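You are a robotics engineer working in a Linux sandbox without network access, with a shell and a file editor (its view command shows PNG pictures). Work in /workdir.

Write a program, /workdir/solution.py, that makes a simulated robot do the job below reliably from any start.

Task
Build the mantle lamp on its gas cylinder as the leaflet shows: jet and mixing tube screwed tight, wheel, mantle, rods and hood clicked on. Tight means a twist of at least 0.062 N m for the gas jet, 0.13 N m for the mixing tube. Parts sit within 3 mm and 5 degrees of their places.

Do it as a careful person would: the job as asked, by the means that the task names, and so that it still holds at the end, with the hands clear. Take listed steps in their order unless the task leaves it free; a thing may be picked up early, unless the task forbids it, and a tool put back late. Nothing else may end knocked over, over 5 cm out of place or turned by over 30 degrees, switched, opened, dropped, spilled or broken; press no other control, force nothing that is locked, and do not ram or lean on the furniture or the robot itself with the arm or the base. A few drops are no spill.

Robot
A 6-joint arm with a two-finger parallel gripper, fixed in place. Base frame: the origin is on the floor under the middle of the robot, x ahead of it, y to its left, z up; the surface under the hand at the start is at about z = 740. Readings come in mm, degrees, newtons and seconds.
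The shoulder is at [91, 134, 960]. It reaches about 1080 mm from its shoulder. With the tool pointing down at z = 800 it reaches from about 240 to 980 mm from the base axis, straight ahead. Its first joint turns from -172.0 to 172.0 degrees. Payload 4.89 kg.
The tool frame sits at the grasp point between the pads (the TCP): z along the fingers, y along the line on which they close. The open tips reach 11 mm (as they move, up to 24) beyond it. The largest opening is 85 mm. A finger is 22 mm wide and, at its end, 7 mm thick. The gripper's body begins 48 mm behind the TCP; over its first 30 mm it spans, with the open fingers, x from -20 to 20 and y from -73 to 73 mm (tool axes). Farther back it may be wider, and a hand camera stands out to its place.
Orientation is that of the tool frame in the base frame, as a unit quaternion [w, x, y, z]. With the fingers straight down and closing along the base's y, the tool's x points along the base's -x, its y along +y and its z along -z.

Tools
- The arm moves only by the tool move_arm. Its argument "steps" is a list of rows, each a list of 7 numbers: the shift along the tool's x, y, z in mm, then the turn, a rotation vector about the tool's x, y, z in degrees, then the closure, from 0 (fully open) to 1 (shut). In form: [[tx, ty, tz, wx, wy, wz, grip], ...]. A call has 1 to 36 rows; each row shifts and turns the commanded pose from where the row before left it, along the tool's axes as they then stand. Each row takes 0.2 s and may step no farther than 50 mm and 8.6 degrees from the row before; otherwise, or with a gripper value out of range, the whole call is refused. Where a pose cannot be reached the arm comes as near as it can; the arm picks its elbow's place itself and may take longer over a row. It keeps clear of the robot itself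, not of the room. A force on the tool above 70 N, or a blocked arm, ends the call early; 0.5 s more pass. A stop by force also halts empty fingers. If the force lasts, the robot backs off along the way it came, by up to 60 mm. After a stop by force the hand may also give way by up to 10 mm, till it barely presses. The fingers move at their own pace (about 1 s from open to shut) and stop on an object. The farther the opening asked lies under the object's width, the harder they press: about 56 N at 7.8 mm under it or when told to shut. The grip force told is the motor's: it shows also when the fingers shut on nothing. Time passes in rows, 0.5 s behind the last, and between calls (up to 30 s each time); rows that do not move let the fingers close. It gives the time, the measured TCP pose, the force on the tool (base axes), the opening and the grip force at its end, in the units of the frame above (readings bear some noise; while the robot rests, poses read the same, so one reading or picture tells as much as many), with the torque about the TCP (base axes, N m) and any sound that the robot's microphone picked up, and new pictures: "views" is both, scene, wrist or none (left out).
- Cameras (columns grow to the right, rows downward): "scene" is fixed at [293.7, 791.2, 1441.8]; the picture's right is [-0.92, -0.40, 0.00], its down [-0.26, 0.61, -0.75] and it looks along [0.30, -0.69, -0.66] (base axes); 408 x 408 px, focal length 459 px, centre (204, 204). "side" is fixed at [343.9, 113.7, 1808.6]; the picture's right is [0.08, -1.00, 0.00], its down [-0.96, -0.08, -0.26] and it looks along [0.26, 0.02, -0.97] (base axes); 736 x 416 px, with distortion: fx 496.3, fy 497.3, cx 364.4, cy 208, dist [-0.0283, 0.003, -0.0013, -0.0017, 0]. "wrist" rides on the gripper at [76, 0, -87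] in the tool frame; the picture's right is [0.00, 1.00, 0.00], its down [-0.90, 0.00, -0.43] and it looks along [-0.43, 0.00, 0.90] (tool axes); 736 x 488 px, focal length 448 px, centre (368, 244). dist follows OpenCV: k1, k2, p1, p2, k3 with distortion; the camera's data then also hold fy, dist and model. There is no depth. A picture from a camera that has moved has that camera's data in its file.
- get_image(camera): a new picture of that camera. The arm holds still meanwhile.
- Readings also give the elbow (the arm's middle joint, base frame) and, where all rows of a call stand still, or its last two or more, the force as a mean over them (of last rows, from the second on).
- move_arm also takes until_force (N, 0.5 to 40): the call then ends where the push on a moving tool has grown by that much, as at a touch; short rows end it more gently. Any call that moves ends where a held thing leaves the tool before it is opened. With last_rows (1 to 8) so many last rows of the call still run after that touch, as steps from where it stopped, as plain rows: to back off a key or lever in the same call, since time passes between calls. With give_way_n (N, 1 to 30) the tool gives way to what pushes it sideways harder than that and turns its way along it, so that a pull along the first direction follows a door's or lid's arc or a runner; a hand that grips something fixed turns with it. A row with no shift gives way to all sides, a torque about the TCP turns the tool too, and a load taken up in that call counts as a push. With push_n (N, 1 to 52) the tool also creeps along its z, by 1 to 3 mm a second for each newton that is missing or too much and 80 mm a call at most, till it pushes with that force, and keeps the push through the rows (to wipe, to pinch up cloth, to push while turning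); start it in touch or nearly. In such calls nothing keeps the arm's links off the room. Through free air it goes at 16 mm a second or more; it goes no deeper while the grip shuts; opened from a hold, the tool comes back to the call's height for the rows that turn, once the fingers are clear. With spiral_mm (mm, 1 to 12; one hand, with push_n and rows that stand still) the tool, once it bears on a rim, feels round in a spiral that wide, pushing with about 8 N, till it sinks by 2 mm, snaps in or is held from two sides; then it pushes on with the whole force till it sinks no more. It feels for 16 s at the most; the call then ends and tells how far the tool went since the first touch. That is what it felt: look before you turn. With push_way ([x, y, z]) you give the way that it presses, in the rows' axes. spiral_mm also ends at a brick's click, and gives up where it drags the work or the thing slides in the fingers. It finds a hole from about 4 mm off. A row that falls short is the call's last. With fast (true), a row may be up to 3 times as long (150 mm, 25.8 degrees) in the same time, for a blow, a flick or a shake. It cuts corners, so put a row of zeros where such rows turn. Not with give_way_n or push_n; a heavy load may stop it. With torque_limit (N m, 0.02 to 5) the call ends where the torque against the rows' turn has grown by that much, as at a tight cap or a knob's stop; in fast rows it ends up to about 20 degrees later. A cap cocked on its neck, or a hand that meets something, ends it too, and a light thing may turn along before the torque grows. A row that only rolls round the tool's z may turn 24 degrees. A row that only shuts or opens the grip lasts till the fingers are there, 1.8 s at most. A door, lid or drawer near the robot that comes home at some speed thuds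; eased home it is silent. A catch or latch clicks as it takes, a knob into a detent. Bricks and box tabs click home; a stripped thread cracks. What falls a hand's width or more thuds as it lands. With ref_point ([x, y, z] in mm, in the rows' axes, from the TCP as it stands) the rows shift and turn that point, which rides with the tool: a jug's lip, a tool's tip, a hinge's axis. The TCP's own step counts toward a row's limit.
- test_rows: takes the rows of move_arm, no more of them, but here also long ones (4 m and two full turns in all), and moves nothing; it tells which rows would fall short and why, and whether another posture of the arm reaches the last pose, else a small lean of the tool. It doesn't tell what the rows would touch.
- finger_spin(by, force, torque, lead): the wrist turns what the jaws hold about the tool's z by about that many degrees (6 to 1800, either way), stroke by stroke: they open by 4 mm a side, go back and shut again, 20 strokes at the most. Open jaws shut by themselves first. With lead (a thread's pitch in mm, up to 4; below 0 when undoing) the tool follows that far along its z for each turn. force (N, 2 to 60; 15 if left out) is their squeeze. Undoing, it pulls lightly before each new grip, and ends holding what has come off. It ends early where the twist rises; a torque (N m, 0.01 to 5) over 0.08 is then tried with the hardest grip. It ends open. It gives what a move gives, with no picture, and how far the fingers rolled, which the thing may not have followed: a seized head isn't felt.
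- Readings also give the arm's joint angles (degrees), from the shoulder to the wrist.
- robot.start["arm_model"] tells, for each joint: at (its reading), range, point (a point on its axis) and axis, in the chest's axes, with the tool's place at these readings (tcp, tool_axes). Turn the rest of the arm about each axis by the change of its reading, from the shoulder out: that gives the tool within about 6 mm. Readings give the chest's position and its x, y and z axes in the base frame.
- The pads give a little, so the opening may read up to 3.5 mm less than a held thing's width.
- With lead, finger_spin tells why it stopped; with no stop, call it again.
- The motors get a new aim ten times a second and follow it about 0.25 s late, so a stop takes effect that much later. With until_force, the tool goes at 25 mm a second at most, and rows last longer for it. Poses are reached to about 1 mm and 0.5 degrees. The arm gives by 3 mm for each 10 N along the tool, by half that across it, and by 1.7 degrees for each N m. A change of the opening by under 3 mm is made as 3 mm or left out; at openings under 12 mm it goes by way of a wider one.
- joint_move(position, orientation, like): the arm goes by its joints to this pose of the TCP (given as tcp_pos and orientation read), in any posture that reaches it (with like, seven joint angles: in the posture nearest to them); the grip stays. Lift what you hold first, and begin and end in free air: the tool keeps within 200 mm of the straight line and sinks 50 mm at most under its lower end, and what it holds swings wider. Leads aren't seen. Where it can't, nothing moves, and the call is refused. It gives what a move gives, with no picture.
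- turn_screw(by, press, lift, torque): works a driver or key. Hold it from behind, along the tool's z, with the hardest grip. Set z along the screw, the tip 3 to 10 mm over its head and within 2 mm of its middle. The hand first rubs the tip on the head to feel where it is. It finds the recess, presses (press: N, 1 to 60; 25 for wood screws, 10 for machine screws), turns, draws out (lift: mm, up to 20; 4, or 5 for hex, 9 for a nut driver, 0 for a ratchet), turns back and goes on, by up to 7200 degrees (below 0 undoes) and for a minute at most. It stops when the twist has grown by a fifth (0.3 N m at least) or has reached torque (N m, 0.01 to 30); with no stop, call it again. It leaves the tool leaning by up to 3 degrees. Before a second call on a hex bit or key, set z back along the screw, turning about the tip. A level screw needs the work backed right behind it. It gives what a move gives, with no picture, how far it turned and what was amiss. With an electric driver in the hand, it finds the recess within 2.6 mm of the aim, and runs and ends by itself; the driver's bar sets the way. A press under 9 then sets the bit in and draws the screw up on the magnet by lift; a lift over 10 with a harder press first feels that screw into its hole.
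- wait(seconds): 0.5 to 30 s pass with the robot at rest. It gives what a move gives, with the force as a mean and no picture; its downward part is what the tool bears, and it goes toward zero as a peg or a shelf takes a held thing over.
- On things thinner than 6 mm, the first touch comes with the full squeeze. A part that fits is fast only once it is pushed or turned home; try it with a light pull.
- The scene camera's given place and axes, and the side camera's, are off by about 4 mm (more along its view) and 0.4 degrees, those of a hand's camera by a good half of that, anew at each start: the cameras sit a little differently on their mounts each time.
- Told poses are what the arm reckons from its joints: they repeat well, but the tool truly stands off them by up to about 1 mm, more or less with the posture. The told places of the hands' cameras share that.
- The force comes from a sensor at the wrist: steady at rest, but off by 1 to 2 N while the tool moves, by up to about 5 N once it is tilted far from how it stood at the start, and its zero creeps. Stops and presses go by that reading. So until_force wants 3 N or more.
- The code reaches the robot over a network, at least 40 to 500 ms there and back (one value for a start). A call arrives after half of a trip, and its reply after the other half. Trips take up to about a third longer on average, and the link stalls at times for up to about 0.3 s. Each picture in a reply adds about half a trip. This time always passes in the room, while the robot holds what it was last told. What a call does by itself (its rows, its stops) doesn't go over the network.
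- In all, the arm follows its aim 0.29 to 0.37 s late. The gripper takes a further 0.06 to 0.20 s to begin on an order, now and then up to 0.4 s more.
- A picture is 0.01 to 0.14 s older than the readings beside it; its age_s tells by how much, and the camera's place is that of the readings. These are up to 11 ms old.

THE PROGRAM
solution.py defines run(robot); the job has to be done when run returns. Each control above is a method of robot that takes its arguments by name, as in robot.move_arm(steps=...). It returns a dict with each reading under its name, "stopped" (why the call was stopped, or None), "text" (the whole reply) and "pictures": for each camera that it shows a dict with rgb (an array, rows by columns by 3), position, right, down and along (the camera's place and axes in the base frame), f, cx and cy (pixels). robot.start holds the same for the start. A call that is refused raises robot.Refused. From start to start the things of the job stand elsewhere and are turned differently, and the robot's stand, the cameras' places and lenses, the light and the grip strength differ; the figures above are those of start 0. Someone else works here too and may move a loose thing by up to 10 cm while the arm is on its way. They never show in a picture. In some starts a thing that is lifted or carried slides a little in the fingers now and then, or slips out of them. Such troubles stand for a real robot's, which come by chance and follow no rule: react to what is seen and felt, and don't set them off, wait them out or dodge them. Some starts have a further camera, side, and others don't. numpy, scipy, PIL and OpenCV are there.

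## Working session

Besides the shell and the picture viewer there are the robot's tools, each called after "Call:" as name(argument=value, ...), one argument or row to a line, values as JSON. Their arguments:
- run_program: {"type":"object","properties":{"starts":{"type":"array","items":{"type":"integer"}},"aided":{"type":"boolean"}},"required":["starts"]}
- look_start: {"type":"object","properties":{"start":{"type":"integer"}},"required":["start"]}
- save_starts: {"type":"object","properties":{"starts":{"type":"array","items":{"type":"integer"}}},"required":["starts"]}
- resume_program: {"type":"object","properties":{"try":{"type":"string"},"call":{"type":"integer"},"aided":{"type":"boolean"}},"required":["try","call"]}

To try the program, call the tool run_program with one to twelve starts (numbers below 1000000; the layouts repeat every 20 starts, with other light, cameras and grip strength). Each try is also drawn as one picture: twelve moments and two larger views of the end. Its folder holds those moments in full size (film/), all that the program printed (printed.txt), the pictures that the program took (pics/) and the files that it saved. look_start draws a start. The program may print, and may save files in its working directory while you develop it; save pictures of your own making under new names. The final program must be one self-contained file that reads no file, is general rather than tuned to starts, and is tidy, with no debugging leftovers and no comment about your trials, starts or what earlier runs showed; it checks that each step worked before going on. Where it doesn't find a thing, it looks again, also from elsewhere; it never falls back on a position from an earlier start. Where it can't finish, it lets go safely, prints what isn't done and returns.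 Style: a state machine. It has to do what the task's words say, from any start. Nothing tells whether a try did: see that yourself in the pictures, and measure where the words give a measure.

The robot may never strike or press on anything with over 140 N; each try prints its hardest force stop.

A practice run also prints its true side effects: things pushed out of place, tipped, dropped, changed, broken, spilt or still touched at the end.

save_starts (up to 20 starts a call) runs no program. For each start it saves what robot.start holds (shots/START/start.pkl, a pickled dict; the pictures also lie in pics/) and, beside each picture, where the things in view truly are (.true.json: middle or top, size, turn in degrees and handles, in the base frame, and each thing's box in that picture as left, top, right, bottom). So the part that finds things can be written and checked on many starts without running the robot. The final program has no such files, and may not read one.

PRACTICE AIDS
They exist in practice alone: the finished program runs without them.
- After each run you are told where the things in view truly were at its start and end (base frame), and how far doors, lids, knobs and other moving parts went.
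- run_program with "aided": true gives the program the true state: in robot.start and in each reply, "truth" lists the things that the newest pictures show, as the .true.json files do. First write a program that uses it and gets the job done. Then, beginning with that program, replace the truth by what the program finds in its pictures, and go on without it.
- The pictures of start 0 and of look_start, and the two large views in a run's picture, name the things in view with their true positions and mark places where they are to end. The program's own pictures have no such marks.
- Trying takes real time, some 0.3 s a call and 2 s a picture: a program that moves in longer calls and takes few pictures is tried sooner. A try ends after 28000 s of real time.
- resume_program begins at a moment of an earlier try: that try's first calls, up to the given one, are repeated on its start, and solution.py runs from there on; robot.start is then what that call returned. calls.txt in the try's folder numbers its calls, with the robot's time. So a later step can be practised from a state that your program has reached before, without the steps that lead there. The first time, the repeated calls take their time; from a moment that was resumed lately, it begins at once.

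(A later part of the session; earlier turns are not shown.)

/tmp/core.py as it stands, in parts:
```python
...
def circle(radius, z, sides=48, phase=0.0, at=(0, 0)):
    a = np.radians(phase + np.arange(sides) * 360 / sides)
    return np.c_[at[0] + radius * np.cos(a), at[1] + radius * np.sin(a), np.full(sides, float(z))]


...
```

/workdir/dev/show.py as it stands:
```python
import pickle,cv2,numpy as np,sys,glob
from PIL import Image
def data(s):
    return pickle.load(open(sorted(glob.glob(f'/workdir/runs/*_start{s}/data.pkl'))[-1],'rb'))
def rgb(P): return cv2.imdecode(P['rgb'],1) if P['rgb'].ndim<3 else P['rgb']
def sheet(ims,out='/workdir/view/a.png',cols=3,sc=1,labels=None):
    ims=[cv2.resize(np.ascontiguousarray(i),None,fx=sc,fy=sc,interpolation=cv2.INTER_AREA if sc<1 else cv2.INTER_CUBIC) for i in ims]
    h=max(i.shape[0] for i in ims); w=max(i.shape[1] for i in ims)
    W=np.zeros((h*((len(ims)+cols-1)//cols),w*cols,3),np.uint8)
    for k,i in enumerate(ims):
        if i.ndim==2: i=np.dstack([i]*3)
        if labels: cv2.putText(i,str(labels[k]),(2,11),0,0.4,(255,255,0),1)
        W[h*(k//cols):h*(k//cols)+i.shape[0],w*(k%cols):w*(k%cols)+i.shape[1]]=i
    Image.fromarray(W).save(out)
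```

View /workdir/view/a.png

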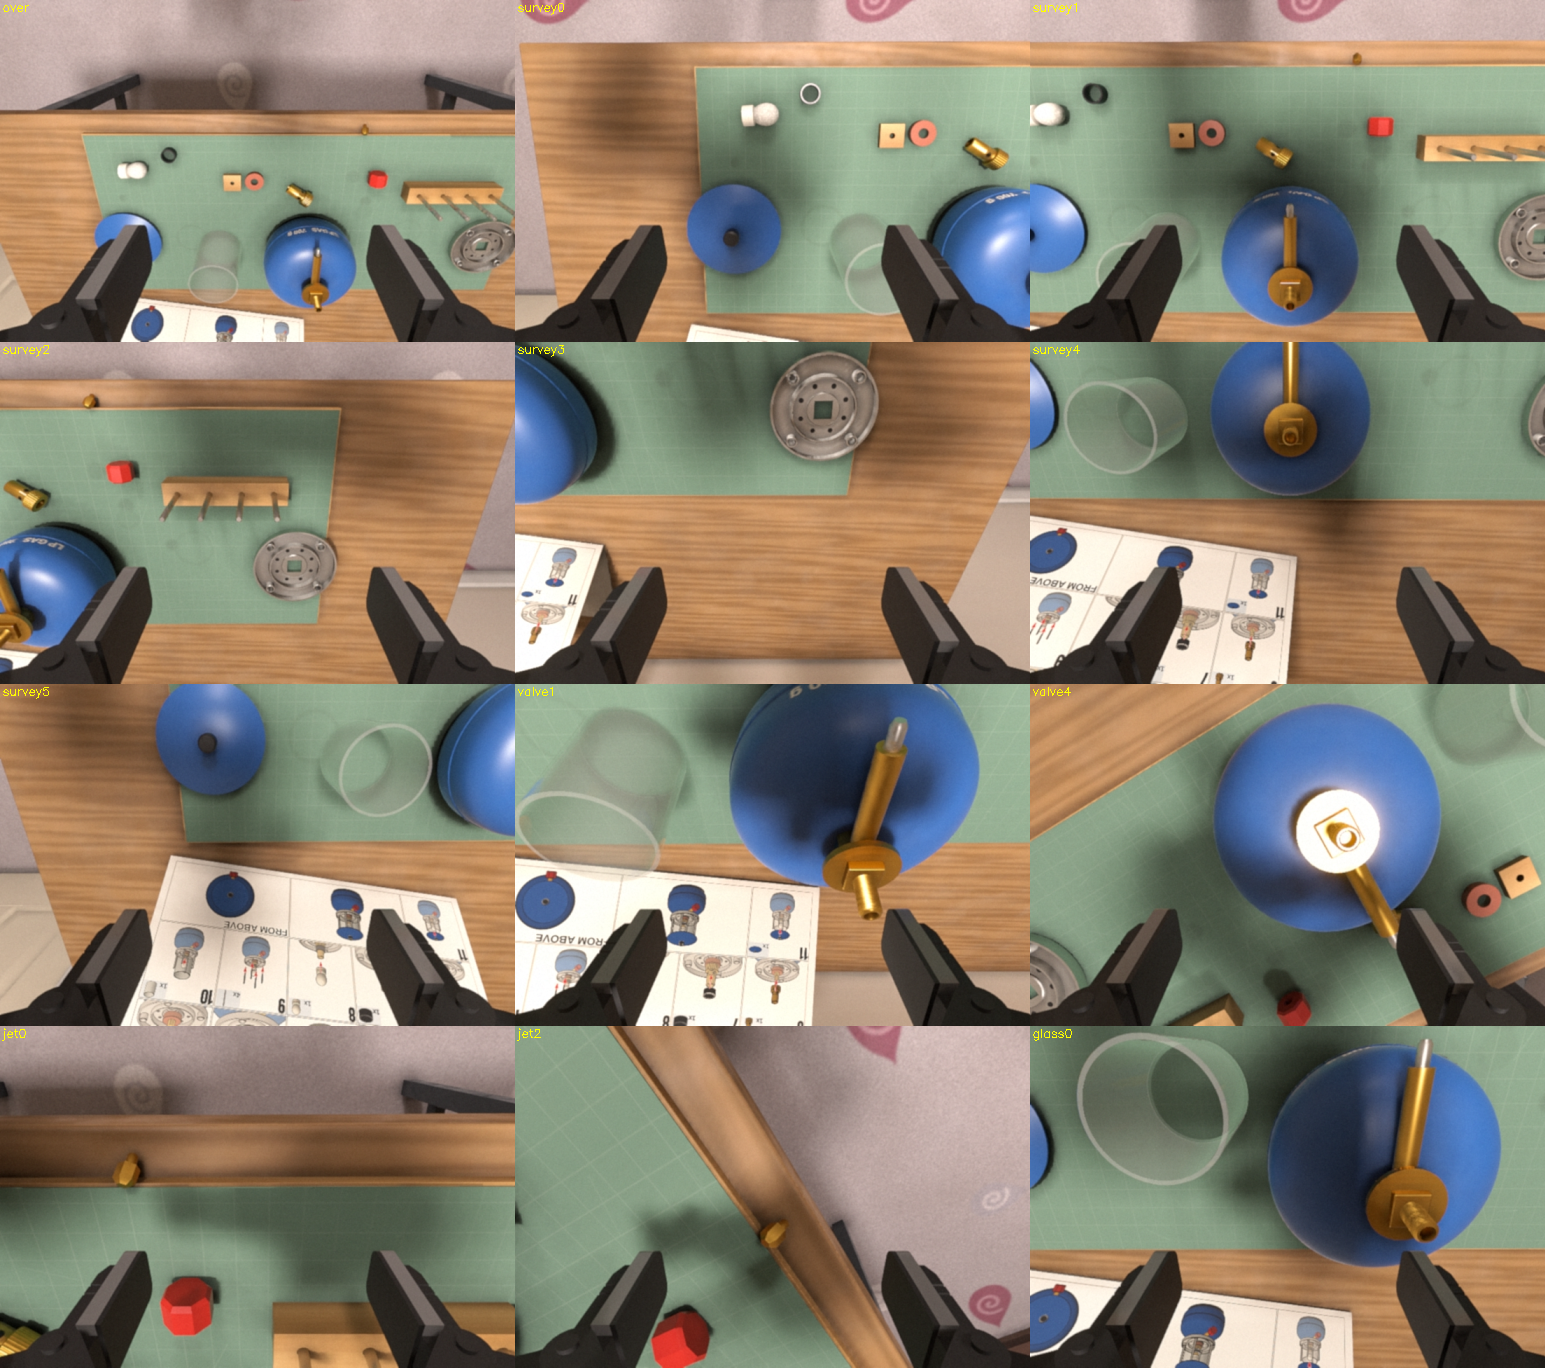

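Call:
run_program(
  starts=[0,1,2,3,4,5,7,8,9,10,11,12],
  aided=true,
)

```text
start 0: the program ran to its end; ended at 116 s after 42 calls; force stops 0; side effects: none; picture: runs/016_start0/film.png
truly, at the start (base frame, mm): lamp dish middle [654.0, 443.0, 758.0], turned -82.0 degrees; spacer ring middle [559.0, 209.0, 756.0], turned 46.0 degrees; air sleeve middle [620.0, 11.0, 757.0], turned -18.0 degrees; lamp glass middle [712.0, 23.0, 799.0], turned 158.0 degrees; valve wheel middle [539.0, 280.0, 765.0], turned -90.0 degrees; gas jet middle [620.0, 305.0, 756.0], turned 81.0 degrees; mixing tube middle [546.0, 142.0, 763.0], turned -161.0 degrees; lamp mantle middle [504.0, -123.0, 765.0], turned 109.0 degrees; guard rod middle [565.0, 470.0, 799.0], turned -90.0 degrees; guard rod middle [565.0, 430.0, 799.0], turned -90.0 degrees; guard rod middle [565.0, 390.0, 799.0], turned -90.0 degrees; guard rod middle [565.0, 350.0, 799.0], turned -90.0 degrees; lamp hood middle [646.0, -228.0, 767.0], turned 90.0 degrees; gas cylinder middle [689.0, 170.0, 826.0], turned -90.0 degrees; mantle lamp board middle [635.0, 170.0, 758.0], turned -90.0 degrees
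truly, at the end (base frame, mm): lamp dish middle [654.0, 443.0, 758.0], turned -82.0 degrees; spacer ring middle [559.0, 209.0, 756.0], turned 46.0 degrees; air sleeve middle [620.0, 11.0, 757.0], turned -18.0 degrees; lamp glass middle [712.0, 23.0, 799.0], turned 158.0 degrees; valve wheel middle [539.0, 280.0, 765.0], turned -90.0 degrees; gas jet middle [620.0, 305.0, 756.0], turned 81.0 degrees; mixing tube middle [546.0, 142.0, 763.0], turned -161.0 degrees; lamp mantle middle [504.0, -123.0, 765.0], turned 109.0 degrees; guard rod middle [565.0, 470.0, 799.0], turned -90.0 degrees; guard rod middle [565.0, 430.0, 799.0], turned -90.0 degrees; guard rod middle [565.0, 390.0, 799.0], turned -90.0 degrees; guard rod middle [565.0, 350.0, 799.0], turned -90.0 degrees; lamp hood middle [646.0, -228.0, 767.0], turned 90.0 degrees; gas cylinder middle [689.0, 170.0, 826.0], turned -90.0 degrees; mantle lamp board middle [635.0, 170.0, 758.0], turned -90.0 degrees
mount [ 75.4    0.63 -87.4 ] [-19.85 -19.96  88.32]
44 116.2

start 1: the program ran to its end; ended at 127 s after 39 calls; force stops 0; side effects: none; picture: runs/016_start1/film.png
truly, at the start (base frame, mm): lamp dish middle [807.0, 441.0, 758.0], turned -180.0 degrees; spacer ring middle [724.0, 293.0, 756.0], turned -16.0 degrees; air sleeve middle [651.0, 121.0, 757.0], turned 68.0 degrees; lamp glass middle [819.0, 125.0, 799.0], turned -179.0 degrees; valve wheel middle [689.0, 380.0, 765.0], turned -90.0 degrees; gas jet middle [745.0, 144.0, 756.0], turned -105.0 degrees; mixing tube middle [700.0, 220.0, 773.0], turned -90.0 degrees; lamp mantle middle [721.0, -74.0, 765.0], turned -50.0 degrees; guard rod middle [715.0, 570.0, 799.0], turned -90.0 degrees; guard rod middle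 [715.0, 530.0, 799.0], turned -90.0 degrees; guard rod middle [715.0, 490.0, 799.0], turned -90.0 degrees; guard rod middle [715.0, 450.0, 799.0], turned -90.0 degrees; lamp hood middle [855.0, -35.0, 771.0], turned -90.0 degrees
truly, at the end (base frame, mm): lamp dish middle [807.0, 441.0, 758.0], turned -180.0 degrees; spacer ring middle [724.0, 293.0, 756.0], turned -16.0 degrees; air sleeve middle [651.0, 121.0, 757.0], turned 68.0 degrees; lamp glass middle [819.0, 125.0, 799.0], turned -179.0 degrees; valve wheel middle [689.0, 380.0, 765.0], turned -90.0 degrees; gas jet middle [745.0, 144.0, 756.0], turned -105.0 degrees; mixing tube middle [700.0, 220.0, 773.0], turned -90.0 degrees; lamp mantle middle [721.0, -74.0, 765.0], turned -50.0 degrees; guard rod middle [715.0, 570.0, 799.0], turned -90.0 degrees; guard rod middle [715.0, 530.0, 799.0], turned -90.0 degrees; guard rod middle [715.0, 490.0, 799.0], turned -90.0 degrees; guard rod middle [715.0, 450.0, 799.0], turned -90.0 degrees; lamp hood middle [855.0, -35.0, 771.0], turned -90.0 degrees; gas cylinder middle [839.0, 270.0, 826.0], turned -90.0 degrees; mantle lamp board middle [785.0, 270.0, 758.0], turned -90.0 degrees
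mount [ 76.6   -0.45 -87.2 ] [-19.95 -19.93  88.38]
no valve view 2
no view dish
41 127.0

start 2: the program ran to its end; ended at 117 s after 42 calls; force stops 0; side effects: none; picture: runs/016_start2/film.png
truly, at the start (base frame, mm): lamp dish middle [684.0, 553.0, 758.0], turned 135.0 degrees; spacer ring middle [545.0, 310.0, 756.0], turned -90.0 degrees; air sleeve middle [455.0, 231.0, 752.0], turned 106.0 degrees; lamp glass middle [512.0, 85.0, 799.0], turned -34.0 degrees; valve wheel middle [539.0, 380.0, 765.0], turned -90.0 degrees; gas jet middle [469.0, 465.0, 756.0], turned 40.0 degrees; mixing tube middle [570.0, 201.0, 763.0], turned -62.0 degrees; lamp mantle middle [574.0, -47.0, 765.0], turned -113.0 degrees; guard rod middle [565.0, 570.0, 799.0], turned -90.0 degrees; guard rod middle [565.0, 530.0, 799.0], turned -90.0 degrees; guard rod middle [565.0, 490.0, 799.0], turned -90.0 degrees; guard rod middle [565.0, 450.0, 799.0], turned -90.0 degrees; lamp hood middle [706.0, -118.0, 769.0], turned -157.0 degrees
truly, at the end (base frame, mm): lamp dish middle [684.0, 553.0, 758.0], turned 135.0 degrees; spacer ring middle [545.0, 310.0, 756.0], turned -90.0 degrees; air sleeve middle [455.0, 231.0, 752.0], turned 106.0 degrees; lamp glass middle [512.0, 85.0, 799.0], turned -34.0 degrees; valve wheel middle [539.0, 380.0, 765.0], turned -90.0 degrees; gas jet middle [469.0, 465.0, 756.0], turned 40.0 degrees; mixing tube middle [570.0, 201.0, 763.0], turned -62.0 degrees; lamp mantle middle [574.0, -47.0, 765.0], turned -113.0 degrees; guard rod middle [565.0, 570.0, 799.0], turned -90.0 degrees; guard rod middle [565.0, 530.0, 799.0], turned -90.0 degrees; guard rod middle [565.0, 490.0, 799.0], turned -90.0 degrees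; guard rod middle [565.0, 450.0, 799.0], turned -90.0 degrees; lamp hood middle [706.0, -118.0, 769.0], turned -157.0 degrees; gas cylinder middle [689.0, 270.0, 826.0], turned -90.0 degrees; mantle lamp board middle [635.0, 270.0, 758.0], turned -90.0 degrees
mount [ 76.3    0.65 -87.  ] [-20.09 -20.07  88.36]
44 117.1

start 3: the program ran to its end; ended at 116 s after 41 calls; force stops 0; side effects: none; picture: runs/016_start3/film.png
truly, at the start (base frame, mm): lamp dish middle [705.0, 628.0, 758.0], turned -102.0 degrees; spacer ring middle [595.0, 310.0, 756.0], turned -90.0 degrees; air sleeve middle [545.0, 205.0, 757.0], turned 172.0 degrees; lamp glass middle [762.0, 104.0, 799.0], turned -56.0 degrees; valve wheel middle [589.0, 380.0, 765.0], turned -90.0 degrees; gas jet middle [515.0, 93.0, 756.0], turned 138.0 degrees; mixing tube middle [600.0, 220.0, 773.0], turned -90.0 degrees; lamp mantle middle [898.0, -15.0, 754.0], turned 173.0 degrees; guard rod middle [615.0, 570.0, 799.0], turned -90.0 degrees; guard rod middle [615.0, 530.0, 799.0], turned -90.0 degrees; guard rod middle [615.0, 490.0, 799.0], turned -90.0 degrees; guard rod middle [615.0, 450.0, 799.0], turned -90.0 degrees; lamp hood middle [642.0, -65.0, 771.0], turned 132.0 degrees
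truly, at the end (base frame, mm): lamp dish middle [705.0, 628.0, 758.0], turned -102.0 degrees; spacer ring middle [595.0, 310.0, 756.0], turned -90.0 degrees; air sleeve middle [545.0, 205.0, 757.0], turned 172.0 degrees; lamp glass middle [762.0, 104.0, 799.0], turned -56.0 degrees; valve wheel middle [589.0, 380.0, 765.0], turned -90.0 degrees; gas jet middle [515.0, 93.0, 756.0], turned 138.0 degrees; mixing tube middle [600.0, 220.0, 773.0], turned -90.0 degrees; lamp mantle middle [898.0, -15.0, 754.0], turned 173.0 degrees; guard rod middle [615.0, 570.0, 799.0], turned -90.0 degrees; guard rod middle [615.0, 530.0, 799.0], turned -90.0 degrees; guard rod middle [615.0, 490.0, 799.0], turned -90.0 degrees; guard rod middle [615.0, 450.0, 799.0], turned -90.0 degrees; lamp hood middle [642.0, -65.0, 771.0], turned 132.0 degrees; gas cylinder middle [739.0, 270.0, 826.0], turned -90.0 degrees; mantle lamp board middle [685.0, 270.0, 758.0], turned -90.0 degrees
mount [ 75.1  -0.2 -87.2] [-19.98 -19.95  88.43]
no valve view 2
43 116.0

start 4: the program ran to its end; ended at 108 s after 41 calls; force stops 0; side effects: none; picture: runs/016_start4/film.png
truly, at the start (base frame, mm): lamp dish middle [700.0, 427.0, 758.0], turned 158.0 degrees; spacer ring middle [539.0, 221.0, 756.0], turned 61.0 degrees; air sleeve middle [493.0, 71.0, 757.0], turned 59.0 degrees; lamp glass middle [634.0, 6.0, 799.0], turned 80.0 degrees; valve wheel middle [539.0, 280.0, 765.0], turned -90.0 degrees; gas jet middle [565.0, -69.0, 756.0], turned 0.0 degrees; mixing tube middle [577.0, 145.0, 763.0], turned 21.0 degrees; lamp mantle middle [610.0, -85.0, 765.0], turned -78.0 degrees; guard rod middle [565.0, 470.0, 799.0], turned -90.0 degrees; guard rod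 middle [565.0, 430.0, 799.0], turned -90.0 degrees; guard rod middle [565.0, 390.0, 799.0], turned -90.0 degrees; guard rod middle [565.0, 350.0, 799.0], turned -90.0 degrees; lamp hood middle [663.0, -179.0, 771.0], turned 0.0 degrees; mantle lamp board middle [635.0, 170.0, 758.0], turned -90.0 degrees; gas cylinder middle [689.0, 170.0, 826.0], turned -90.0 degrees
truly, at the end (base frame, mm): lamp dish middle [700.0, 427.0, 758.0], turned 158.0 degrees; spacer ring middle [539.0, 221.0, 756.0], turned 61.0 degrees; air sleeve middle [493.0, 71.0, 757.0], turned 59.0 degrees; lamp glass middle [634.0, 6.0, 799.0], turned 80.0 degrees; valve wheel middle [539.0, 280.0, 765.0], turned -90.0 degrees; gas jet middle [565.0, -69.0, 756.0], turned 0.0 degrees; mixing tube middle [577.0, 145.0, 763.0], turned 21.0 degrees; lamp mantle middle [610.0, -85.0, 765.0], turned -78.0 degrees; guard rod middle [565.0, 470.0, 799.0], turned -90.0 degrees; guard rod middle [565.0, 430.0, 799.0], turned -90.0 degrees; guard rod middle [565.0, 390.0, 799.0], turned -90.0 degrees; guard rod middle [565.0, 350.0, 799.0], turned -90.0 degrees; lamp hood middle [663.0, -179.0, 771.0], turned 0.0 degrees; gas cylinder middle [689.0, 170.0, 826.0], turned -90.0 degrees; mantle lamp board middle [635.0, 170.0, 758.0], turned -90.0 degrees
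mount [ 75.42  -0.38 -87.25] [-19.99 -19.96  88.33]
43 108.2

start 5: the program ran to its end; ended at 130 s after 41 calls; force stops 0; side effects: none; picture: runs/016_start5/film.png
truly, at the start (base frame, mm): lamp dish middle [773.0, 279.0, 758.0], turned 58.0 degrees; spacer ring middle [651.0, 58.0, 756.0], turned -34.0 degrees; air sleeve middle [580.0, 111.0, 757.0], turned -37.0 degrees; lamp glass middle [709.0, -85.0, 799.0], turned -129.0 degrees; valve wheel middle [639.0, 180.0, 765.0], turned -90.0 degrees; gas jet middle [556.0, 219.0, 745.0], turned -136.0 degrees; mixing tube middle [682.0, -1.0, 763.0], turned -63.0 degrees; lamp mantle middle [598.0, -209.0, 765.0], turned -77.0 degrees; guard rod middle [665.0, 370.0, 799.0], turned -90.0 degrees; guard rod middle [665.0, 330.0, 799.0], turned -90.0 degrees; guard rod middle [665.0, 290.0, 799.0], turned -90.0 degrees; guard rod middle [665.0, 250.0, 799.0], turned -90.0 degrees; lamp hood middle [735.0, -281.0, 771.0], turned -174.0 degrees
truly, at the end (base frame, mm): lamp dish middle [773.0, 279.0, 758.0], turned 58.0 degrees; spacer ring middle [651.0, 58.0, 756.0], turned -34.0 degrees; air sleeve middle [580.0, 111.0, 757.0], turned -37.0 degrees; lamp glass middle [709.0, -85.0, 799.0], turned -129.0 degrees; valve wheel middle [639.0, 180.0, 765.0], turned -90.0 degrees; gas jet middle [556.0, 219.0, 745.0], turned -136.0 degrees; mixing tube middle [682.0, -1.0, 763.0], turned -63.0 degrees; lamp mantle middle [598.0, -209.0, 765.0], turned -77.0 degrees; guard rod middle [665.0, 370.0, 799.0], turned -90.0 degrees; guard rod middle [665.0, 330.0, 799.0], turned -90.0 degrees; guard rod middle [665.0, 290.0, 799.0], turned -90.0 degrees; guard rod middle [665.0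, 250.0, 799.0], turned -90.0 degrees; lamp hood middle [735.0, -281.0, 771.0], turned -174.0 degrees; gas cylinder middle [789.0, 70.0, 826.0], turned -90.0 degrees; mantle lamp board middle [735.0, 70.0, 758.0], turned -90.0 degrees
mount [ 76.3  -0.7 -87.2] [-20.01 -20.03  88.29]
no valve view 2
43 130.0

start 7: the program ran to its end; ended at 130 s after 42 calls; force stops 0; side effects: none; picture: runs/016_start7/film.png
truly, at the start (base frame, mm): lamp dish middle [632.0, 358.0, 758.0], turned 144.0 degrees; spacer ring middle [511.0, 21.0, 756.0], turned 173.0 degrees; air sleeve middle [463.0, -8.0, 757.0], turned 111.0 degrees; lamp glass middle [645.0, -45.0, 799.0], turned -90.0 degrees; valve wheel middle [489.0, 230.0, 765.0], turned -90.0 degrees; gas jet middle [445.0, 31.0, 756.0], turned 112.0 degrees; mixing tube middle [502.0, 165.0, 763.0], turned 88.0 degrees; lamp mantle middle [449.0, -178.0, 765.0], turned 48.0 degrees; guard rod middle [515.0, 420.0, 799.0], turned -90.0 degrees; guard rod middle [515.0, 380.0, 799.0], turned -90.0 degrees; guard rod middle [515.0, 340.0, 799.0], turned -90.0 degrees; guard rod middle [515.0, 300.0, 799.0], turned -90.0 degrees; lamp hood middle [622.0, -239.0, 771.0], turned -104.0 degrees; gas cylinder middle [639.0, 120.0, 826.0], turned -90.0 degrees; mantle lamp board middle [585.0, 120.0, 758.0], turned -90.0 degrees; mantle lamp leaflet middle [929.0, 47.0, 873.0], turned -94.0 degrees
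truly, at the end (base frame, mm): lamp dish middle [632.0, 358.0, 758.0], turned 144.0 degrees; spacer ring middle [511.0, 21.0, 756.0], turned 173.0 degrees; air sleeve middle [463.0, -8.0, 757.0], turned 111.0 degrees; lamp glass middle [645.0, -45.0, 799.0], turned -90.0 degrees; valve wheel middle [489.0, 230.0, 765.0], turned -90.0 degrees; gas jet middle [445.0, 31.0, 756.0], turned 112.0 degrees; mixing tube middle [502.0, 165.0, 763.0], turned 88.0 degrees; lamp mantle middle [449.0, -178.0, 765.0], turned 48.0 degrees; guard rod middle [515.0, 420.0, 799.0], turned -90.0 degrees; guard rod middle [515.0, 380.0, 799.0], turned -90.0 degrees; guard rod middle [515.0, 340.0, 799.0], turned -90.0 degrees; guard rod middle [515.0, 300.0, 799.0], turned -90.0 degrees; lamp hood middle [622.0, -239.0, 771.0], turned -104.0 degrees; gas cylinder middle [639.0, 120.0, 826.0], turned -90.0 degrees; mantle lamp board middle [585.0, 120.0, 758.0], turned -90.0 degrees
mount [ 76.02   0.95 -87.25] [-20.11 -20.03  88.45]
44 129.7

start 8: the program ran to its end; ended at 122 s after 41 calls; force stops 0; side effects: none; picture: runs/016_start8/film.png
truly, at the start (base frame, mm): lamp dish middle [747.0, 516.0, 758.0], turned 176.0 degrees; spacer ring middle [644.0, 120.0, 756.0], turned 133.0 degrees; air sleeve middle [588.0, 59.0, 757.0], turned 135.0 degrees; lamp glass middle [783.0, 67.0, 799.0], turned 61.0 degrees; valve wheel middle [639.0, 330.0, 765.0], turned -90.0 degrees; gas jet middle [635.0, 31.0, 756.0], turned -69.0 degrees; mixing tube middle [683.0, 282.0, 763.0], turned 2.0 degrees; lamp mantle middle [628.0, -56.0, 765.0], turned -33.0 degrees; guard rod middle [665.0, 520.0, 799.0], turned -90.0 degrees; guard rod middle [665.0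, 480.0, 799.0], turned -90.0 degrees; guard rod middle [665.0, 440.0, 799.0], turned -90.0 degrees; guard rod middle [665.0, 400.0, 799.0], turned -90.0 degrees; lamp hood middle [828.0, -176.0, 768.0], turned -170.0 degrees
truly, at the end (base frame, mm): lamp dish middle [747.0, 516.0, 758.0], turned 176.0 degrees; spacer ring middle [644.0, 120.0, 756.0], turned 133.0 degrees; air sleeve middle [588.0, 59.0, 757.0], turned 135.0 degrees; lamp glass middle [783.0, 67.0, 799.0], turned 61.0 degrees; valve wheel middle [639.0, 330.0, 765.0], turned -90.0 degrees; gas jet middle [635.0, 31.0, 756.0], turned -69.0 degrees; mixing tube middle [683.0, 282.0, 763.0], turned 2.0 degrees; lamp mantle middle [628.0, -56.0, 765.0], turned -33.0 degrees; guard rod middle [665.0, 520.0, 799.0], turned -90.0 degrees; guard rod middle [665.0, 480.0, 799.0], turned -90.0 degrees; guard rod middle [665.0, 440.0, 799.0], turned -90.0 degrees; guard rod middle [665.0, 400.0, 799.0], turned -90.0 degrees; lamp hood middle [828.0, -176.0, 768.0], turned -170.0 degrees; gas cylinder middle [789.0, 220.0, 826.0], turned -90.0 degrees; mantle lamp board middle [735.0, 220.0, 758.0], turned -90.0 degrees
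mount [ 75.57   0.8  -87.05] [-19.93 -20.09  88.34]
no valve view 2
43 121.5

start 9: the program ran to its end; ended at 118 s after 41 calls; force stops 0; side effects: none; picture: runs/016_start9/film.png
truly, at the start (base frame, mm): lamp dish middle [812.0, 413.0, 758.0], turned -77.0 degrees; spacer ring middle [645.0, 160.0, 756.0], turned -90.0 degrees; air sleeve middle [574.0, 36.0, 757.0], turned 32.0 degrees; lamp glass middle [807.0, -67.0, 799.0], turned 0.0 degrees; valve wheel middle [639.0, 230.0, 765.0], turned -90.0 degrees; gas jet middle [554.0, -91.0, 745.0], turned 115.0 degrees; mixing tube middle [644.0, 54.0, 763.0], turned -72.0 degrees; lamp mantle middle [594.0, -173.0, 765.0], turned -4.0 degrees; guard rod middle [665.0, 420.0, 799.0], turned -90.0 degrees; guard rod middle [665.0, 380.0, 799.0], turned -90.0 degrees; guard rod middle [665.0, 340.0, 799.0], turned -90.0 degrees; guard rod middle [665.0, 300.0, 799.0], turned -90.0 degrees; lamp hood middle [826.0, -221.0, 771.0], turned 95.0 degrees
truly, at the end (base frame, mm): lamp dish middle [812.0, 413.0, 758.0], turned -77.0 degrees; spacer ring middle [645.0, 160.0, 756.0], turned -90.0 degrees; air sleeve middle [574.0, 36.0, 757.0], turned 32.0 degrees; lamp glass middle [807.0, -67.0, 799.0], turned 0.0 degrees; valve wheel middle [639.0, 230.0, 765.0], turned -90.0 degrees; gas jet middle [554.0, -91.0, 745.0], turned 115.0 degrees; mixing tube middle [644.0, 54.0, 763.0], turned -72.0 degrees; lamp mantle middle [594.0, -173.0, 765.0], turned -4.0 degrees; guard rod middle [665.0, 420.0, 799.0], turned -90.0 degrees; guard rod middle [665.0, 380.0, 799.0], turned -90.0 degrees; guard rod middle [665.0, 340.0, 799.0], turned -90.0 degrees; guard rod middle [665.0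, 300.0, 799.0], turned -90.0 degrees; lamp hood middle [826.0, -221.0, 771.0], turned 95.0 degrees; gas cylinder middle [789.0, 120.0, 826.0], turned -90.0 degrees; mantle lamp board middle [735.0, 120.0, 758.0], turned -90.0 degrees
mount [ 75.3   1.  -87.2] [-20.07 -20.06  88.29]
no valve view 2
43 117.6

start 10: the program ran to its end; ended at 123 s after 42 calls; force stops 0; side effects: none; picture: runs/016_start10/film.png
truly, at the start (base frame, mm): lamp dish middle [660.0, 441.0, 758.0], turned 179.0 degrees; spacer ring middle [545.0, 210.0, 756.0], turned -90.0 degrees; air sleeve middle [473.0, 139.0, 757.0], turned -104.0 degrees; lamp glass middle [629.0, -11.0, 799.0], turned -1.0 degrees; valve wheel middle [539.0, 280.0, 765.0], turned -90.0 degrees; gas jet middle [459.0, 33.0, 749.0], turned -120.0 degrees; mixing tube middle [552.0, 90.0, 763.0], turned -64.0 degrees; lamp mantle middle [559.0, -196.0, 764.0], turned -104.0 degrees; guard rod middle [565.0, 470.0, 799.0], turned -90.0 degrees; guard rod middle [565.0, 430.0, 799.0], turned -90.0 degrees; guard rod middle [565.0, 390.0, 799.0], turned -90.0 degrees; guard rod middle [565.0, 350.0, 799.0], turned -90.0 degrees; lamp hood middle [739.0, -193.0, 771.0], turned 82.0 degrees; gas cylinder middle [689.0, 170.0, 826.0], turned -90.0 degrees; mantle lamp board middle [635.0, 170.0, 758.0], turned -90.0 degrees
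truly, at the end (base frame, mm): lamp dish middle [660.0, 441.0, 758.0], turned 179.0 degrees; spacer ring middle [545.0, 210.0, 756.0], turned -90.0 degrees; air sleeve middle [473.0, 139.0, 757.0], turned -104.0 degrees; lamp glass middle [629.0, -11.0, 799.0], turned -1.0 degrees; valve wheel middle [539.0, 280.0, 765.0], turned -90.0 degrees; gas jet middle [459.0, 33.0, 749.0], turned -120.0 degrees; mixing tube middle [552.0, 90.0, 763.0], turned -64.0 degrees; lamp mantle middle [559.0, -196.0, 764.0], turned -104.0 degrees; guard rod middle [565.0, 470.0, 799.0], turned -90.0 degrees; guard rod middle [565.0, 430.0, 799.0], turned -90.0 degrees; guard rod middle [565.0, 390.0, 799.0], turned -90.0 degrees; guard rod middle [565.0, 350.0, 799.0], turned -90.0 degrees; lamp hood middle [739.0, -193.0, 771.0], turned 82.0 degrees; gas cylinder middle [689.0, 170.0, 826.0], turned -90.0 degrees; mantle lamp board middle [635.0, 170.0, 758.0], turned -90.0 degrees
mount [ 75.07   0.15 -87.15] [-19.99 -19.99  88.38]
44 123.1

start 11: the program ran to its end; ended at 120 s after 41 calls; force stops 0; side effects: none; picture: runs/016_start11/film.png
truly, at the start (base frame, mm): lamp dish middle [840.0, 402.0, 758.0], turned -4.0 degrees; spacer ring middle [699.0, 147.0, 756.0], turned 8.0 degrees; air sleeve middle [639.0, -14.0, 757.0], turned 34.0 degrees; lamp glass middle [777.0, -40.0, 799.0], turned -161.0 degrees; valve wheel middle [689.0, 230.0, 765.0], turned -90.0 degrees; gas jet middle [647.0, -72.0, 756.0], turned -35.0 degrees; mixing tube middle [696.0, 90.0, 763.0], turned 32.0 degrees; lamp mantle middle [743.0, -209.0, 764.0], turned 15.0 degrees; guard rod middle [715.0, 420.0, 799.0], turned -90.0 degrees; guard rod middle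 [715.0, 380.0, 799.0], turned -90.0 degrees; guard rod middle [715.0, 340.0, 799.0], turned -90.0 degrees; guard rod middle [715.0, 300.0, 799.0], turned -90.0 degrees; lamp hood middle [864.0, -245.0, 771.0], turned -61.0 degrees
truly, at the end (base frame, mm): lamp dish middle [840.0, 402.0, 758.0], turned -4.0 degrees; spacer ring middle [699.0, 147.0, 756.0], turned 8.0 degrees; air sleeve middle [639.0, -14.0, 757.0], turned 34.0 degrees; lamp glass middle [777.0, -40.0, 799.0], turned -161.0 degrees; valve wheel middle [689.0, 230.0, 765.0], turned -90.0 degrees; gas jet middle [647.0, -72.0, 756.0], turned -35.0 degrees; mixing tube middle [696.0, 90.0, 763.0], turned 32.0 degrees; lamp mantle middle [743.0, -209.0, 764.0], turned 15.0 degrees; guard rod middle [715.0, 420.0, 799.0], turned -90.0 degrees; guard rod middle [715.0, 380.0, 799.0], turned -90.0 degrees; guard rod middle [715.0, 340.0, 799.0], turned -90.0 degrees; guard rod middle [715.0, 300.0, 799.0], turned -90.0 degrees; lamp hood middle [864.0, -245.0, 771.0], turned -61.0 degrees; gas cylinder middle [839.0, 120.0, 826.0], turned -90.0 degrees; mantle lamp board middle [785.0, 120.0, 758.0], turned -90.0 degrees
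mount [ 75.9  -0.4 -87.3] [-19.96 -19.97  88.35]
no valve view 2
43 119.6

start 12: the program ran to its end; ended at 124 s after 42 calls; force stops 0; side effects: none; picture: runs/016_start12/film.png
truly, at the start (base frame, mm): lamp dish middle [612.0, 515.0, 758.0], turned -74.0 degrees; spacer ring middle [495.0, 260.0, 756.0], turned -90.0 degrees; air sleeve middle [444.0, 110.0, 757.0], turned -83.0 degrees; lamp glass middle [589.0, 53.0, 799.0], turned 145.0 degrees; valve wheel middle [489.0, 330.0, 765.0], turned -90.0 degrees; gas jet middle [479.0, 170.0, 756.0], turned 62.0 degrees; mixing tube middle [527.0, 177.0, 763.0], turned -69.0 degrees; lamp mantle middle [501.0, -169.0, 758.0], turned -135.0 degrees; guard rod middle [515.0, 520.0, 799.0], turned -90.0 degrees; guard rod middle [515.0, 480.0, 799.0], turned -90.0 degrees; guard rod middle [515.0, 440.0, 799.0], turned -90.0 degrees; guard rod middle [515.0, 400.0, 799.0], turned -90.0 degrees; lamp hood middle [622.0, -171.0, 769.0], turned -176.0 degrees; gas cylinder middle [639.0, 220.0, 826.0], turned -90.0 degrees; mantle lamp board middle [585.0, 220.0, 758.0], turned -90.0 degrees
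truly, at the end (base frame, mm): lamp dish middle [612.0, 515.0, 758.0], turned -74.0 degrees; spacer ring middle [495.0, 260.0, 756.0], turned -90.0 degrees; air sleeve middle [444.0, 110.0, 757.0], turned -83.0 degrees; lamp glass middle [589.0, 53.0, 799.0], turned 145.0 degrees; valve wheel middle [489.0, 330.0, 765.0], turned -90.0 degrees; gas jet middle [479.0, 170.0, 756.0], turned 62.0 degrees; mixing tube middle [527.0, 177.0, 763.0], turned -69.0 degrees; lamp mantle middle [501.0, -169.0, 758.0], turned -135.0 degrees; guard rod middle [515.0, 520.0, 799.0], turned -90.0 degrees; guard rod middle [515.0, 480.0, 799.0], turned -90.0 degrees; guard rod middle [515.0, 440.0, 799.0], turned -90.0 degrees; guard rod middle [515.0, 400.0, 799.0], turned -90.0 degrees; lamp hood middle [622.0, -171.0, 769.0], turned -176.0 degrees; gas cylinder middle [639.0, 220.0, 826.0], turned -90.0 degrees; mantle lamp board middle [585.0, 220.0, 758.0], turned -90.0 degrees
mount [ 76.   -0.6 -87.1] [-19.94 -19.99  88.39]
44 124.3
```

Call:
run_program(
  starts=[13,14,15,16,17,19],
  aided=true,
)

```text
start 13: the program ran to its end; ended at 134 s after 42 calls; force stops 0; side effects: none; picture: runs/017_start13/film.png
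truly, at the start (base frame, mm): lamp dish middle [636.0, 463.0, 758.0], turned 116.0 degrees; spacer ring middle [512.0, 326.0, 756.0], turned 151.0 degrees; air sleeve middle [473.0, 101.0, 757.0], turned 14.0 degrees; lamp glass middle [645.0, 105.0, 799.0], turned -90.0 degrees; valve wheel middle [489.0, 380.0, 765.0], turned -90.0 degrees; gas jet middle [571.0, 126.0, 756.0], turned -52.0 degrees; mixing tube middle [522.0, 180.0, 763.0], turned -72.0 degrees; lamp mantle middle [727.0, -36.0, 764.0], turned 165.0 degrees; guard rod middle [515.0, 570.0, 799.0], turned -90.0 degrees; guard rod middle [515.0, 530.0, 799.0], turned -90.0 degrees; guard rod middle [515.0, 490.0, 799.0], turned -90.0 degrees; guard rod middle [515.0, 450.0, 799.0], turned -90.0 degrees; lamp hood middle [621.0, -82.0, 771.0], turned 165.0 degrees
truly, at the end (base frame, mm): lamp dish middle [636.0, 463.0, 758.0], turned 116.0 degrees; spacer ring middle [512.0, 326.0, 756.0], turned 151.0 degrees; air sleeve middle [473.0, 101.0, 757.0], turned 14.0 degrees; lamp glass middle [645.0, 105.0, 799.0], turned -90.0 degrees; valve wheel middle [489.0, 380.0, 765.0], turned -90.0 degrees; gas jet middle [571.0, 126.0, 756.0], turned -52.0 degrees; mixing tube middle [522.0, 180.0, 763.0], turned -72.0 degrees; lamp mantle middle [727.0, -36.0, 764.0], turned 165.0 degrees; guard rod middle [515.0, 570.0, 799.0], turned -90.0 degrees; guard rod middle [515.0, 530.0, 799.0], turned -90.0 degrees; guard rod middle [515.0, 490.0, 799.0], turned -90.0 degrees; guard rod middle [515.0, 450.0, 799.0], turned -90.0 degrees; lamp hood middle [621.0, -82.0, 771.0], turned 165.0 degrees; gas cylinder middle [639.0, 270.0, 826.0], turned -90.0 degrees; mantle lamp board middle [585.0, 270.0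, 758.0], turned -90.0 degrees
mount [ 75.4    1.15 -87.3 ] [-19.93 -20.09  88.49]
44 133.6

start 14: the program ran to its end; ended at 115 s after 42 calls; force stops 0; side effects: none; picture: runs/017_start14/film.png
truly, at the start (base frame, mm): lamp dish middle [718.0, 316.0, 758.0], turned -113.0 degrees; spacer ring middle [595.0, 160.0, 756.0], turned -90.0 degrees; air sleeve middle [530.0, -132.0, 757.0], turned 98.0 degrees; lamp glass middle [745.0, -45.0, 799.0], turned -90.0 degrees; valve wheel middle [589.0, 230.0, 765.0], turned -90.0 degrees; gas jet middle [521.0, -185.0, 756.0], turned 136.0 degrees; mixing tube middle [625.0, 106.0, 763.0], turned 139.0 degrees; lamp mantle middle [589.0, -185.0, 764.0], turned -118.0 degrees; guard rod middle [615.0, 420.0, 799.0], turned -90.0 degrees; guard rod middle [615.0, 380.0, 799.0], turned -90.0 degrees; guard rod middle [615.0, 340.0, 799.0], turned -90.0 degrees; guard rod middle [615.0, 300.0, 799.0], turned -90.0 degrees; lamp hood middle [742.0, -206.0, 771.0], turned -128.0 degrees
truly, at the end (base frame, mm): lamp dish middle [718.0, 316.0, 758.0], turned -113.0 degrees; spacer ring middle [595.0, 160.0, 756.0], turned -90.0 degrees; air sleeve middle [530.0, -132.0, 757.0], turned 98.0 degrees; lamp glass middle [745.0, -45.0, 799.0], turned -90.0 degrees; valve wheel middle [589.0, 230.0, 765.0], turned -90.0 degrees; gas jet middle [521.0, -185.0, 756.0], turned 136.0 degrees; mixing tube middle [625.0, 106.0, 763.0], turned 139.0 degrees; lamp mantle middle [589.0, -185.0, 764.0], turned -118.0 degrees; guard rod middle [615.0, 420.0, 799.0], turned -90.0 degrees; guard rod middle [615.0, 380.0, 799.0], turned -90.0 degrees; guard rod middle [615.0, 340.0, 799.0], turned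 -90.0 degrees; guard rod middle [615.0, 300.0, 799.0], turned -90.0 degrees; lamp hood middle [742.0, -206.0, 771.0], turned -128.0 degrees; gas cylinder middle [739.0, 120.0, 826.0], turned -90.0 degrees; mantle lamp board middle [685.0, 120.0, 758.0], turned -90.0 degrees
mount [ 75.07  -0.1  -86.95] [-20.01 -20.02  88.38]
44 115.2

start 15: the program ran to its end; ended at 128 s after 41 calls; force stops 0; side effects: none; picture: runs/017_start15/film.png
truly, at the start (base frame, mm): lamp dish middle [800.0, 441.0, 758.0], turned -112.0 degrees; spacer ring middle [645.0, 310.0, 756.0], turned -90.0 degrees; air sleeve middle [603.0, 211.0, 757.0], turned 163.0 degrees; lamp glass middle [636.0, 77.0, 799.0], turned -70.0 degrees; valve wheel middle [639.0, 380.0, 765.0], turned -90.0 degrees; gas jet middle [555.0, 228.0, 745.0], turned 150.0 degrees; mixing tube middle [657.0, 183.0, 763.0], turned -10.0 degrees; lamp mantle middle [616.0, -60.0, 764.0], turned 172.0 degrees; guard rod middle [665.0, 570.0, 799.0], turned -90.0 degrees; guard rod middle [665.0, 530.0, 799.0], turned -90.0 degrees; guard rod middle [665.0, 490.0, 799.0], turned -90.0 degrees; guard rod middle [665.0, 450.0, 799.0], turned -90.0 degrees; lamp hood middle [826.0, -58.0, 771.0], turned -136.0 degrees; gas cylinder middle [789.0, 270.0, 826.0], turned -90.0 degrees
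truly, at the end (base frame, mm): lamp dish middle [800.0, 441.0, 758.0], turned -112.0 degrees; spacer ring middle [645.0, 310.0, 756.0], turned -90.0 degrees; air sleeve middle [603.0, 211.0, 757.0], turned 163.0 degrees; lamp glass middle [636.0, 77.0, 799.0], turned -70.0 degrees; valve wheel middle [603.0, 325.0, 765.0], turned -92.0 degrees; gas jet middle [555.0, 228.0, 745.0], turned 150.0 degrees; mixing tube middle [657.0, 183.0, 763.0], turned -10.0 degrees; lamp mantle middle [616.0, -60.0, 764.0], turned 172.0 degrees; guard rod middle [665.0, 570.0, 799.0], turned -90.0 degrees; guard rod middle [665.0, 530.0, 799.0], turned -90.0 degrees; guard rod middle [665.0, 490.0, 799.0], turned -90.0 degrees; guard rod middle [665.0, 450.0, 799.0], turned -90.0 degrees; lamp hood middle [826.0, -58.0, 771.0], turned -136.0 degrees; gas cylinder middle [789.0, 270.0, 826.0], turned -90.0 degrees; mantle lamp board middle [735.0, 270.0, 758.0], turned -90.0 degrees
mount [ 74.8   -0.33 -87.4 ] [-19.9  -19.98  88.34]
no valve view 2
43 127.9

start 16: the program ran to its end; ended at 119 s after 42 calls; force stops 0; side effects: none; picture: runs/017_start16/film.png
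truly, at the start (base frame, mm): lamp dish middle [682.0, 507.0, 758.0], turned -84.0 degrees; spacer ring middle [551.0, 238.0, 756.0], turned -149.0 degrees; air sleeve middle [485.0, 196.0, 757.0], turned -118.0 degrees; lamp glass middle [689.0, 119.0, 799.0], turned -100.0 degrees; valve wheel middle [539.0, 380.0, 765.0], turned -90.0 degrees; gas jet middle [510.0, 307.0, 756.0], turned -97.0 degrees; mixing tube middle [548.0, 187.0, 763.0], turned -2.0 degrees; lamp mantle middle [582.0, -4.0, 764.0], turned -142.0 degrees; guard rod middle [565.0, 570.0, 799.0], turned -90.0 degrees; guard rod middle [565.0, 530.0, 799.0], turned -90.0 degrees; guard rod middle [565.0, 490.0, 799.0], turned -90.0 degrees; guard rod middle [565.0, 450.0, 799.0], turned -90.0 degrees; lamp hood middle [709.0, -87.0, 771.0], turned -103.0 degrees
truly, at the end (base frame, mm): lamp dish middle [682.0, 507.0, 758.0], turned -84.0 degrees; spacer ring middle [551.0, 238.0, 756.0], turned -149.0 degrees; air sleeve middle [485.0, 196.0, 757.0], turned -118.0 degrees; lamp glass middle [689.0, 119.0, 799.0], turned -100.0 degrees; valve wheel middle [539.0, 380.0, 765.0], turned -90.0 degrees; gas jet middle [510.0, 307.0, 756.0], turned -97.0 degrees; mixing tube middle [548.0, 187.0, 763.0], turned -2.0 degrees; lamp mantle middle [582.0, -4.0, 764.0], turned -142.0 degrees; guard rod middle [565.0, 570.0, 799.0], turned -90.0 degrees; guard rod middle [565.0, 530.0, 799.0], turned -90.0 degrees; guard rod middle [565.0, 490.0, 799.0], turned -90.0 degrees; guard rod middle [565.0, 450.0, 799.0], turned -90.0 degrees; lamp hood middle [709.0, -87.0, 771.0], turned -103.0 degrees; gas cylinder middle [689.0, 270.0, 826.0], turned -90.0 degrees; mantle lamp board middle [635.0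, 270.0, 758.0], turned -90.0 degrees
mount [ 74.8   0.3 -87.2] [-19.99 -19.85  88.32]
44 119.1

start 17: the program ran to its end; ended at 129 s after 41 calls; force stops 0; side effects: none; picture: runs/017_start17/film.png
truly, at the start (base frame, mm): lamp dish middle [834.0, 397.0, 758.0], turned 19.0 degrees; spacer ring middle [717.0, 112.0, 756.0], turned -115.0 degrees; air sleeve middle [656.0, -43.0, 757.0], turned 6.0 degrees; lamp glass middle [855.0, -68.0, 799.0], turned 141.0 degrees; valve wheel middle [689.0, 230.0, 765.0], turned -90.0 degrees; gas jet middle [649.0, -76.0, 756.0], turned -71.0 degrees; mixing tube middle [724.0, 33.0, 763.0], turned -16.0 degrees; lamp mantle middle [773.0, -284.0, 753.0], turned -81.0 degrees; guard rod middle [715.0, 420.0, 799.0], turned -90.0 degrees; guard rod middle [715.0, 380.0, 799.0], turned -90.0 degrees; guard rod middle [715.0, 340.0, 799.0], turned -90.0 degrees; guard rod middle [715.0, 300.0, 799.0], turned -90.0 degrees; lamp hood middle [896.0, -206.0, 771.0], turned 177.0 degrees
truly, at the end (base frame, mm): lamp dish middle [834.0, 397.0, 758.0], turned 19.0 degrees; spacer ring middle [717.0, 112.0, 756.0], turned -115.0 degrees; air sleeve middle [656.0, -43.0, 757.0], turned 6.0 degrees; lamp glass middle [855.0, -68.0, 799.0], turned 141.0 degrees; valve wheel middle [689.0, 230.0, 765.0], turned -90.0 degrees; gas jet middle [649.0, -76.0, 756.0], turned -71.0 degrees; mixing tube middle [724.0, 33.0, 763.0], turned -16.0 degrees; lamp mantle middle [773.0, -284.0, 753.0], turned -81.0 degrees; guard rod middle [715.0, 420.0, 799.0], turned -90.0 degrees; guard rod middle [715.0, 380.0, 799.0], turned -90.0 degrees; guard rod middle [715.0, 340.0, 799.0], turned -90.0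 degrees; guard rod middle [715.0, 300.0, 799.0], turned -90.0 degrees; lamp hood middle [896.0, -206.0, 771.0], turned 177.0 degrees; gas cylinder middle [839.0, 120.0, 826.0], turned -90.0 degrees; mantle lamp board middle [785.0, 120.0, 758.0], turned -90.0 degrees
mount [ 76.4  -1.  -87.3] [-19.95 -20.04  88.36]
no valve view 2
43 128.5

start 19: the program ran to its end; ended at 124 s after 42 calls; force stops 0; side effects: none; picture: runs/017_start19/film.png
truly, at the start (base frame, mm): lamp dish middle [712.0, 309.0, 758.0], turned 87.0 degrees; spacer ring middle [605.0, 139.0, 756.0], turned 25.0 degrees; air sleeve middle [525.0, 164.0, 757.0], turned -14.0 degrees; lamp glass middle [745.0, -45.0, 799.0], turned -90.0 degrees; valve wheel middle [589.0, 230.0, 765.0], turned -90.0 degrees; gas jet middle [562.0, 267.0, 756.0], turned -67.0 degrees; mixing tube middle [600.0, 70.0, 773.0], turned -90.0 degrees; lamp mantle middle [801.0, -135.0, 765.0], turned 68.0 degrees; guard rod middle [615.0, 420.0, 799.0], turned -90.0 degrees; guard rod middle [615.0, 380.0, 799.0], turned -90.0 degrees; guard rod middle [615.0, 340.0, 799.0], turned -90.0 degrees; guard rod middle [615.0, 300.0, 799.0], turned -90.0 degrees; lamp hood middle [749.0, -240.0, 771.0], turned 98.0 degrees
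truly, at the end (base frame, mm): lamp dish middle [712.0, 309.0, 758.0], turned 87.0 degrees; spacer ring middle [605.0, 139.0, 756.0], turned 25.0 degrees; air sleeve middle [525.0, 164.0, 757.0], turned -14.0 degrees; lamp glass middle [745.0, -45.0, 799.0], turned -90.0 degrees; valve wheel middle [589.0, 230.0, 765.0], turned -90.0 degrees; gas jet middle [562.0, 267.0, 756.0], turned -67.0 degrees; mixing tube middle [678.0, 39.0, 773.0], turned -84.0 degrees; lamp mantle middle [798.0, -133.0, 764.0], turned 135.0 degrees; guard rod middle [615.0, 420.0, 799.0], turned -90.0 degrees; guard rod middle [615.0, 380.0, 799.0], turned -90.0 degrees; guard rod middle [615.0, 340.0, 799.0], turned -90.0 degrees; guard rod middle [615.0, 300.0, 799.0], turned -90.0 degrees; lamp hood middle [749.0, -240.0, 771.0], turned 98.0 degrees; gas cylinder middle [739.0, 120.0, 826.0], turned -90.0 degrees; mantle lamp board middle [685.0, 120.0, 758.0], turned -90.0 degrees
mount [ 75.5    0.95 -87.2 ] [-20.07 -20.05  88.45]
44 124.0
```

```bash
cd /workdir; df -h . | tail -1
```

```text
/dev/vda        252G  2.7G   79G   4% /
```

```bash
cd /workdir/dev; cat > col.py <<'EOF'
from show import *
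exec(open('/tmp/core.py').read())
NAMES={'gas jet':'jet','mixing tube':'tube','lamp mantle':'mantle','air sleeve':'sleeve','spacer ring':'ring','lamp dish':'dish','lamp glass':'glass','lamp hood':'hood','valve wheel':'wheel'}
cols={'mat':(0,255,0),'wood':(150,90,30),'jet':(255,255,0),'tube':(255,200,0),'mantle':(255,255,255),'sleeve':(90,90,200),'ring':(255,130,160),'dish':(150,150,150),'hood':(0,100,255),'wheel':(255,0,0),'rack':(255,0,255),'glass':(0,255,255)}
S={k:[] for k in cols}
for s in range(20):
    d=data(s); L=d['L']; mats=[]
    for k,P in d.items():
        if not k.startswith(('survey','jet')): continue
        im=cv2.GaussianBlur(rgb(P).astype(np.float32),(0,0),0.8)+2; A=np.c_[P['right'],P['down'],P['along']]
        def px(W):
            Q=(W-P['position'])@A; u=Q[:,:2]/Q[:,2:]*P['f']+(368,244); ok=(u[:,0]>0)&(u[:,0]<735)&(u[:,1]>0)&(u[:,1]<300)&(Q[:,2]>0); u=u[ok].astype(int); return np.log(im[u[:,1],u[:,0]])
        lg=np.log(im); g=(lg[...,1]-np.maximum(lg[...,0],lg[...,2])>0.08)&(im[...,1]>50)
        if g.mean()<0.05: continue
        m=np.median(lg[g],0); mats.append(np.exp(m)); rng=np.random.default_rng(0)
        S['mat'].append(px(L+rng.uniform((-220,200,0),(-160,370,0),(30,3)))-m)
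        S['wood'].append(px(L+rng.uniform((-255,-400,-11),(-230,400,-11),(200,3)))-m)
        S['rack'].append(px(L+rng.uniform((-135,170,26),(-131,310,26),(20,3)))-m)
        for t in P['truth']:
            if t['name'] in NAMES:
                n=NAMES[t['name']]; r={'jet':1.5,'tube':5,'mantle':6,'sleeve':11,'ring':11,'dish':45,'hood':35,'wheel':6,'glass':41}[n]
                c=np.array(t['centre'])+(0,0,{'ring':5,'sleeve':6,'glass':48}.get(n,0))
                S[n].append(px(c+circle(r,0,10))-m)
    print(s,np.round(np.median(mats,0)),np.round(np.min(mats,0)[1]),np.round(np.max(mats,0)[1]),np.round(np.std([np.log(m[0]/m[2]) for m in mats]),3),end=' | ')
im=np.zeros((800,1500,3),np.uint8)
for v in np.arange(-2,2.01,.5):
    cv2.line(im,(int(300+v*200),0),(int(300+v*200),799),(50,50,50)); cv2.line(im,(0,int(350-v*200)),(1499,int(350-v*200)),(50,50,50)); cv2.line(im,(int(1150+v*200),0),(int(1150+v*200),799),(50,50,50))
for n in cols:
    a=np.concatenate(S[n]); u=a[:,0]-a[:,1]; v=a[:,2]-a[:,1]
    for x,y,l in zip(u,v,a[:,1]):
        cv2.circle(im,(int(300+x*200),int(350-y*200)),1,cols[n],-1); cv2.circle(im,(int(1150+y*200),int(350-l*200)),1,cols[n],-1)
    print('\n',n,np.percentile(u,[10,50,90]).round(2),np.percentile(v,[10,50,90]).round(2),np.percentile(a[:,1],[10,50,90]).round(2),end='')
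Image.fromarray(im).save('../view/a.png')
EOF
python col.py
```

```text
0 [117. 144. 127.] 99.0 189.0 0.014 | 1 [104. 124. 109.] 102.0 138.0 0.004 | 2 [112. 134. 112.] 92.0 163.0 0.015 | 3 [107. 130. 114.] 106.0 148.0 0.005 | 4 [118. 146. 129.] 121.0 170.0 0.004 | 5 [126. 150. 129.] 134.0 167.0 0.004 | Traceback (most recent call last):
  File "/workdir/dev/col.py", line 7, in <module>
    d=data(s); L=d['L']; mats=[]
                 ~^^^^^
KeyError: 'L'
```

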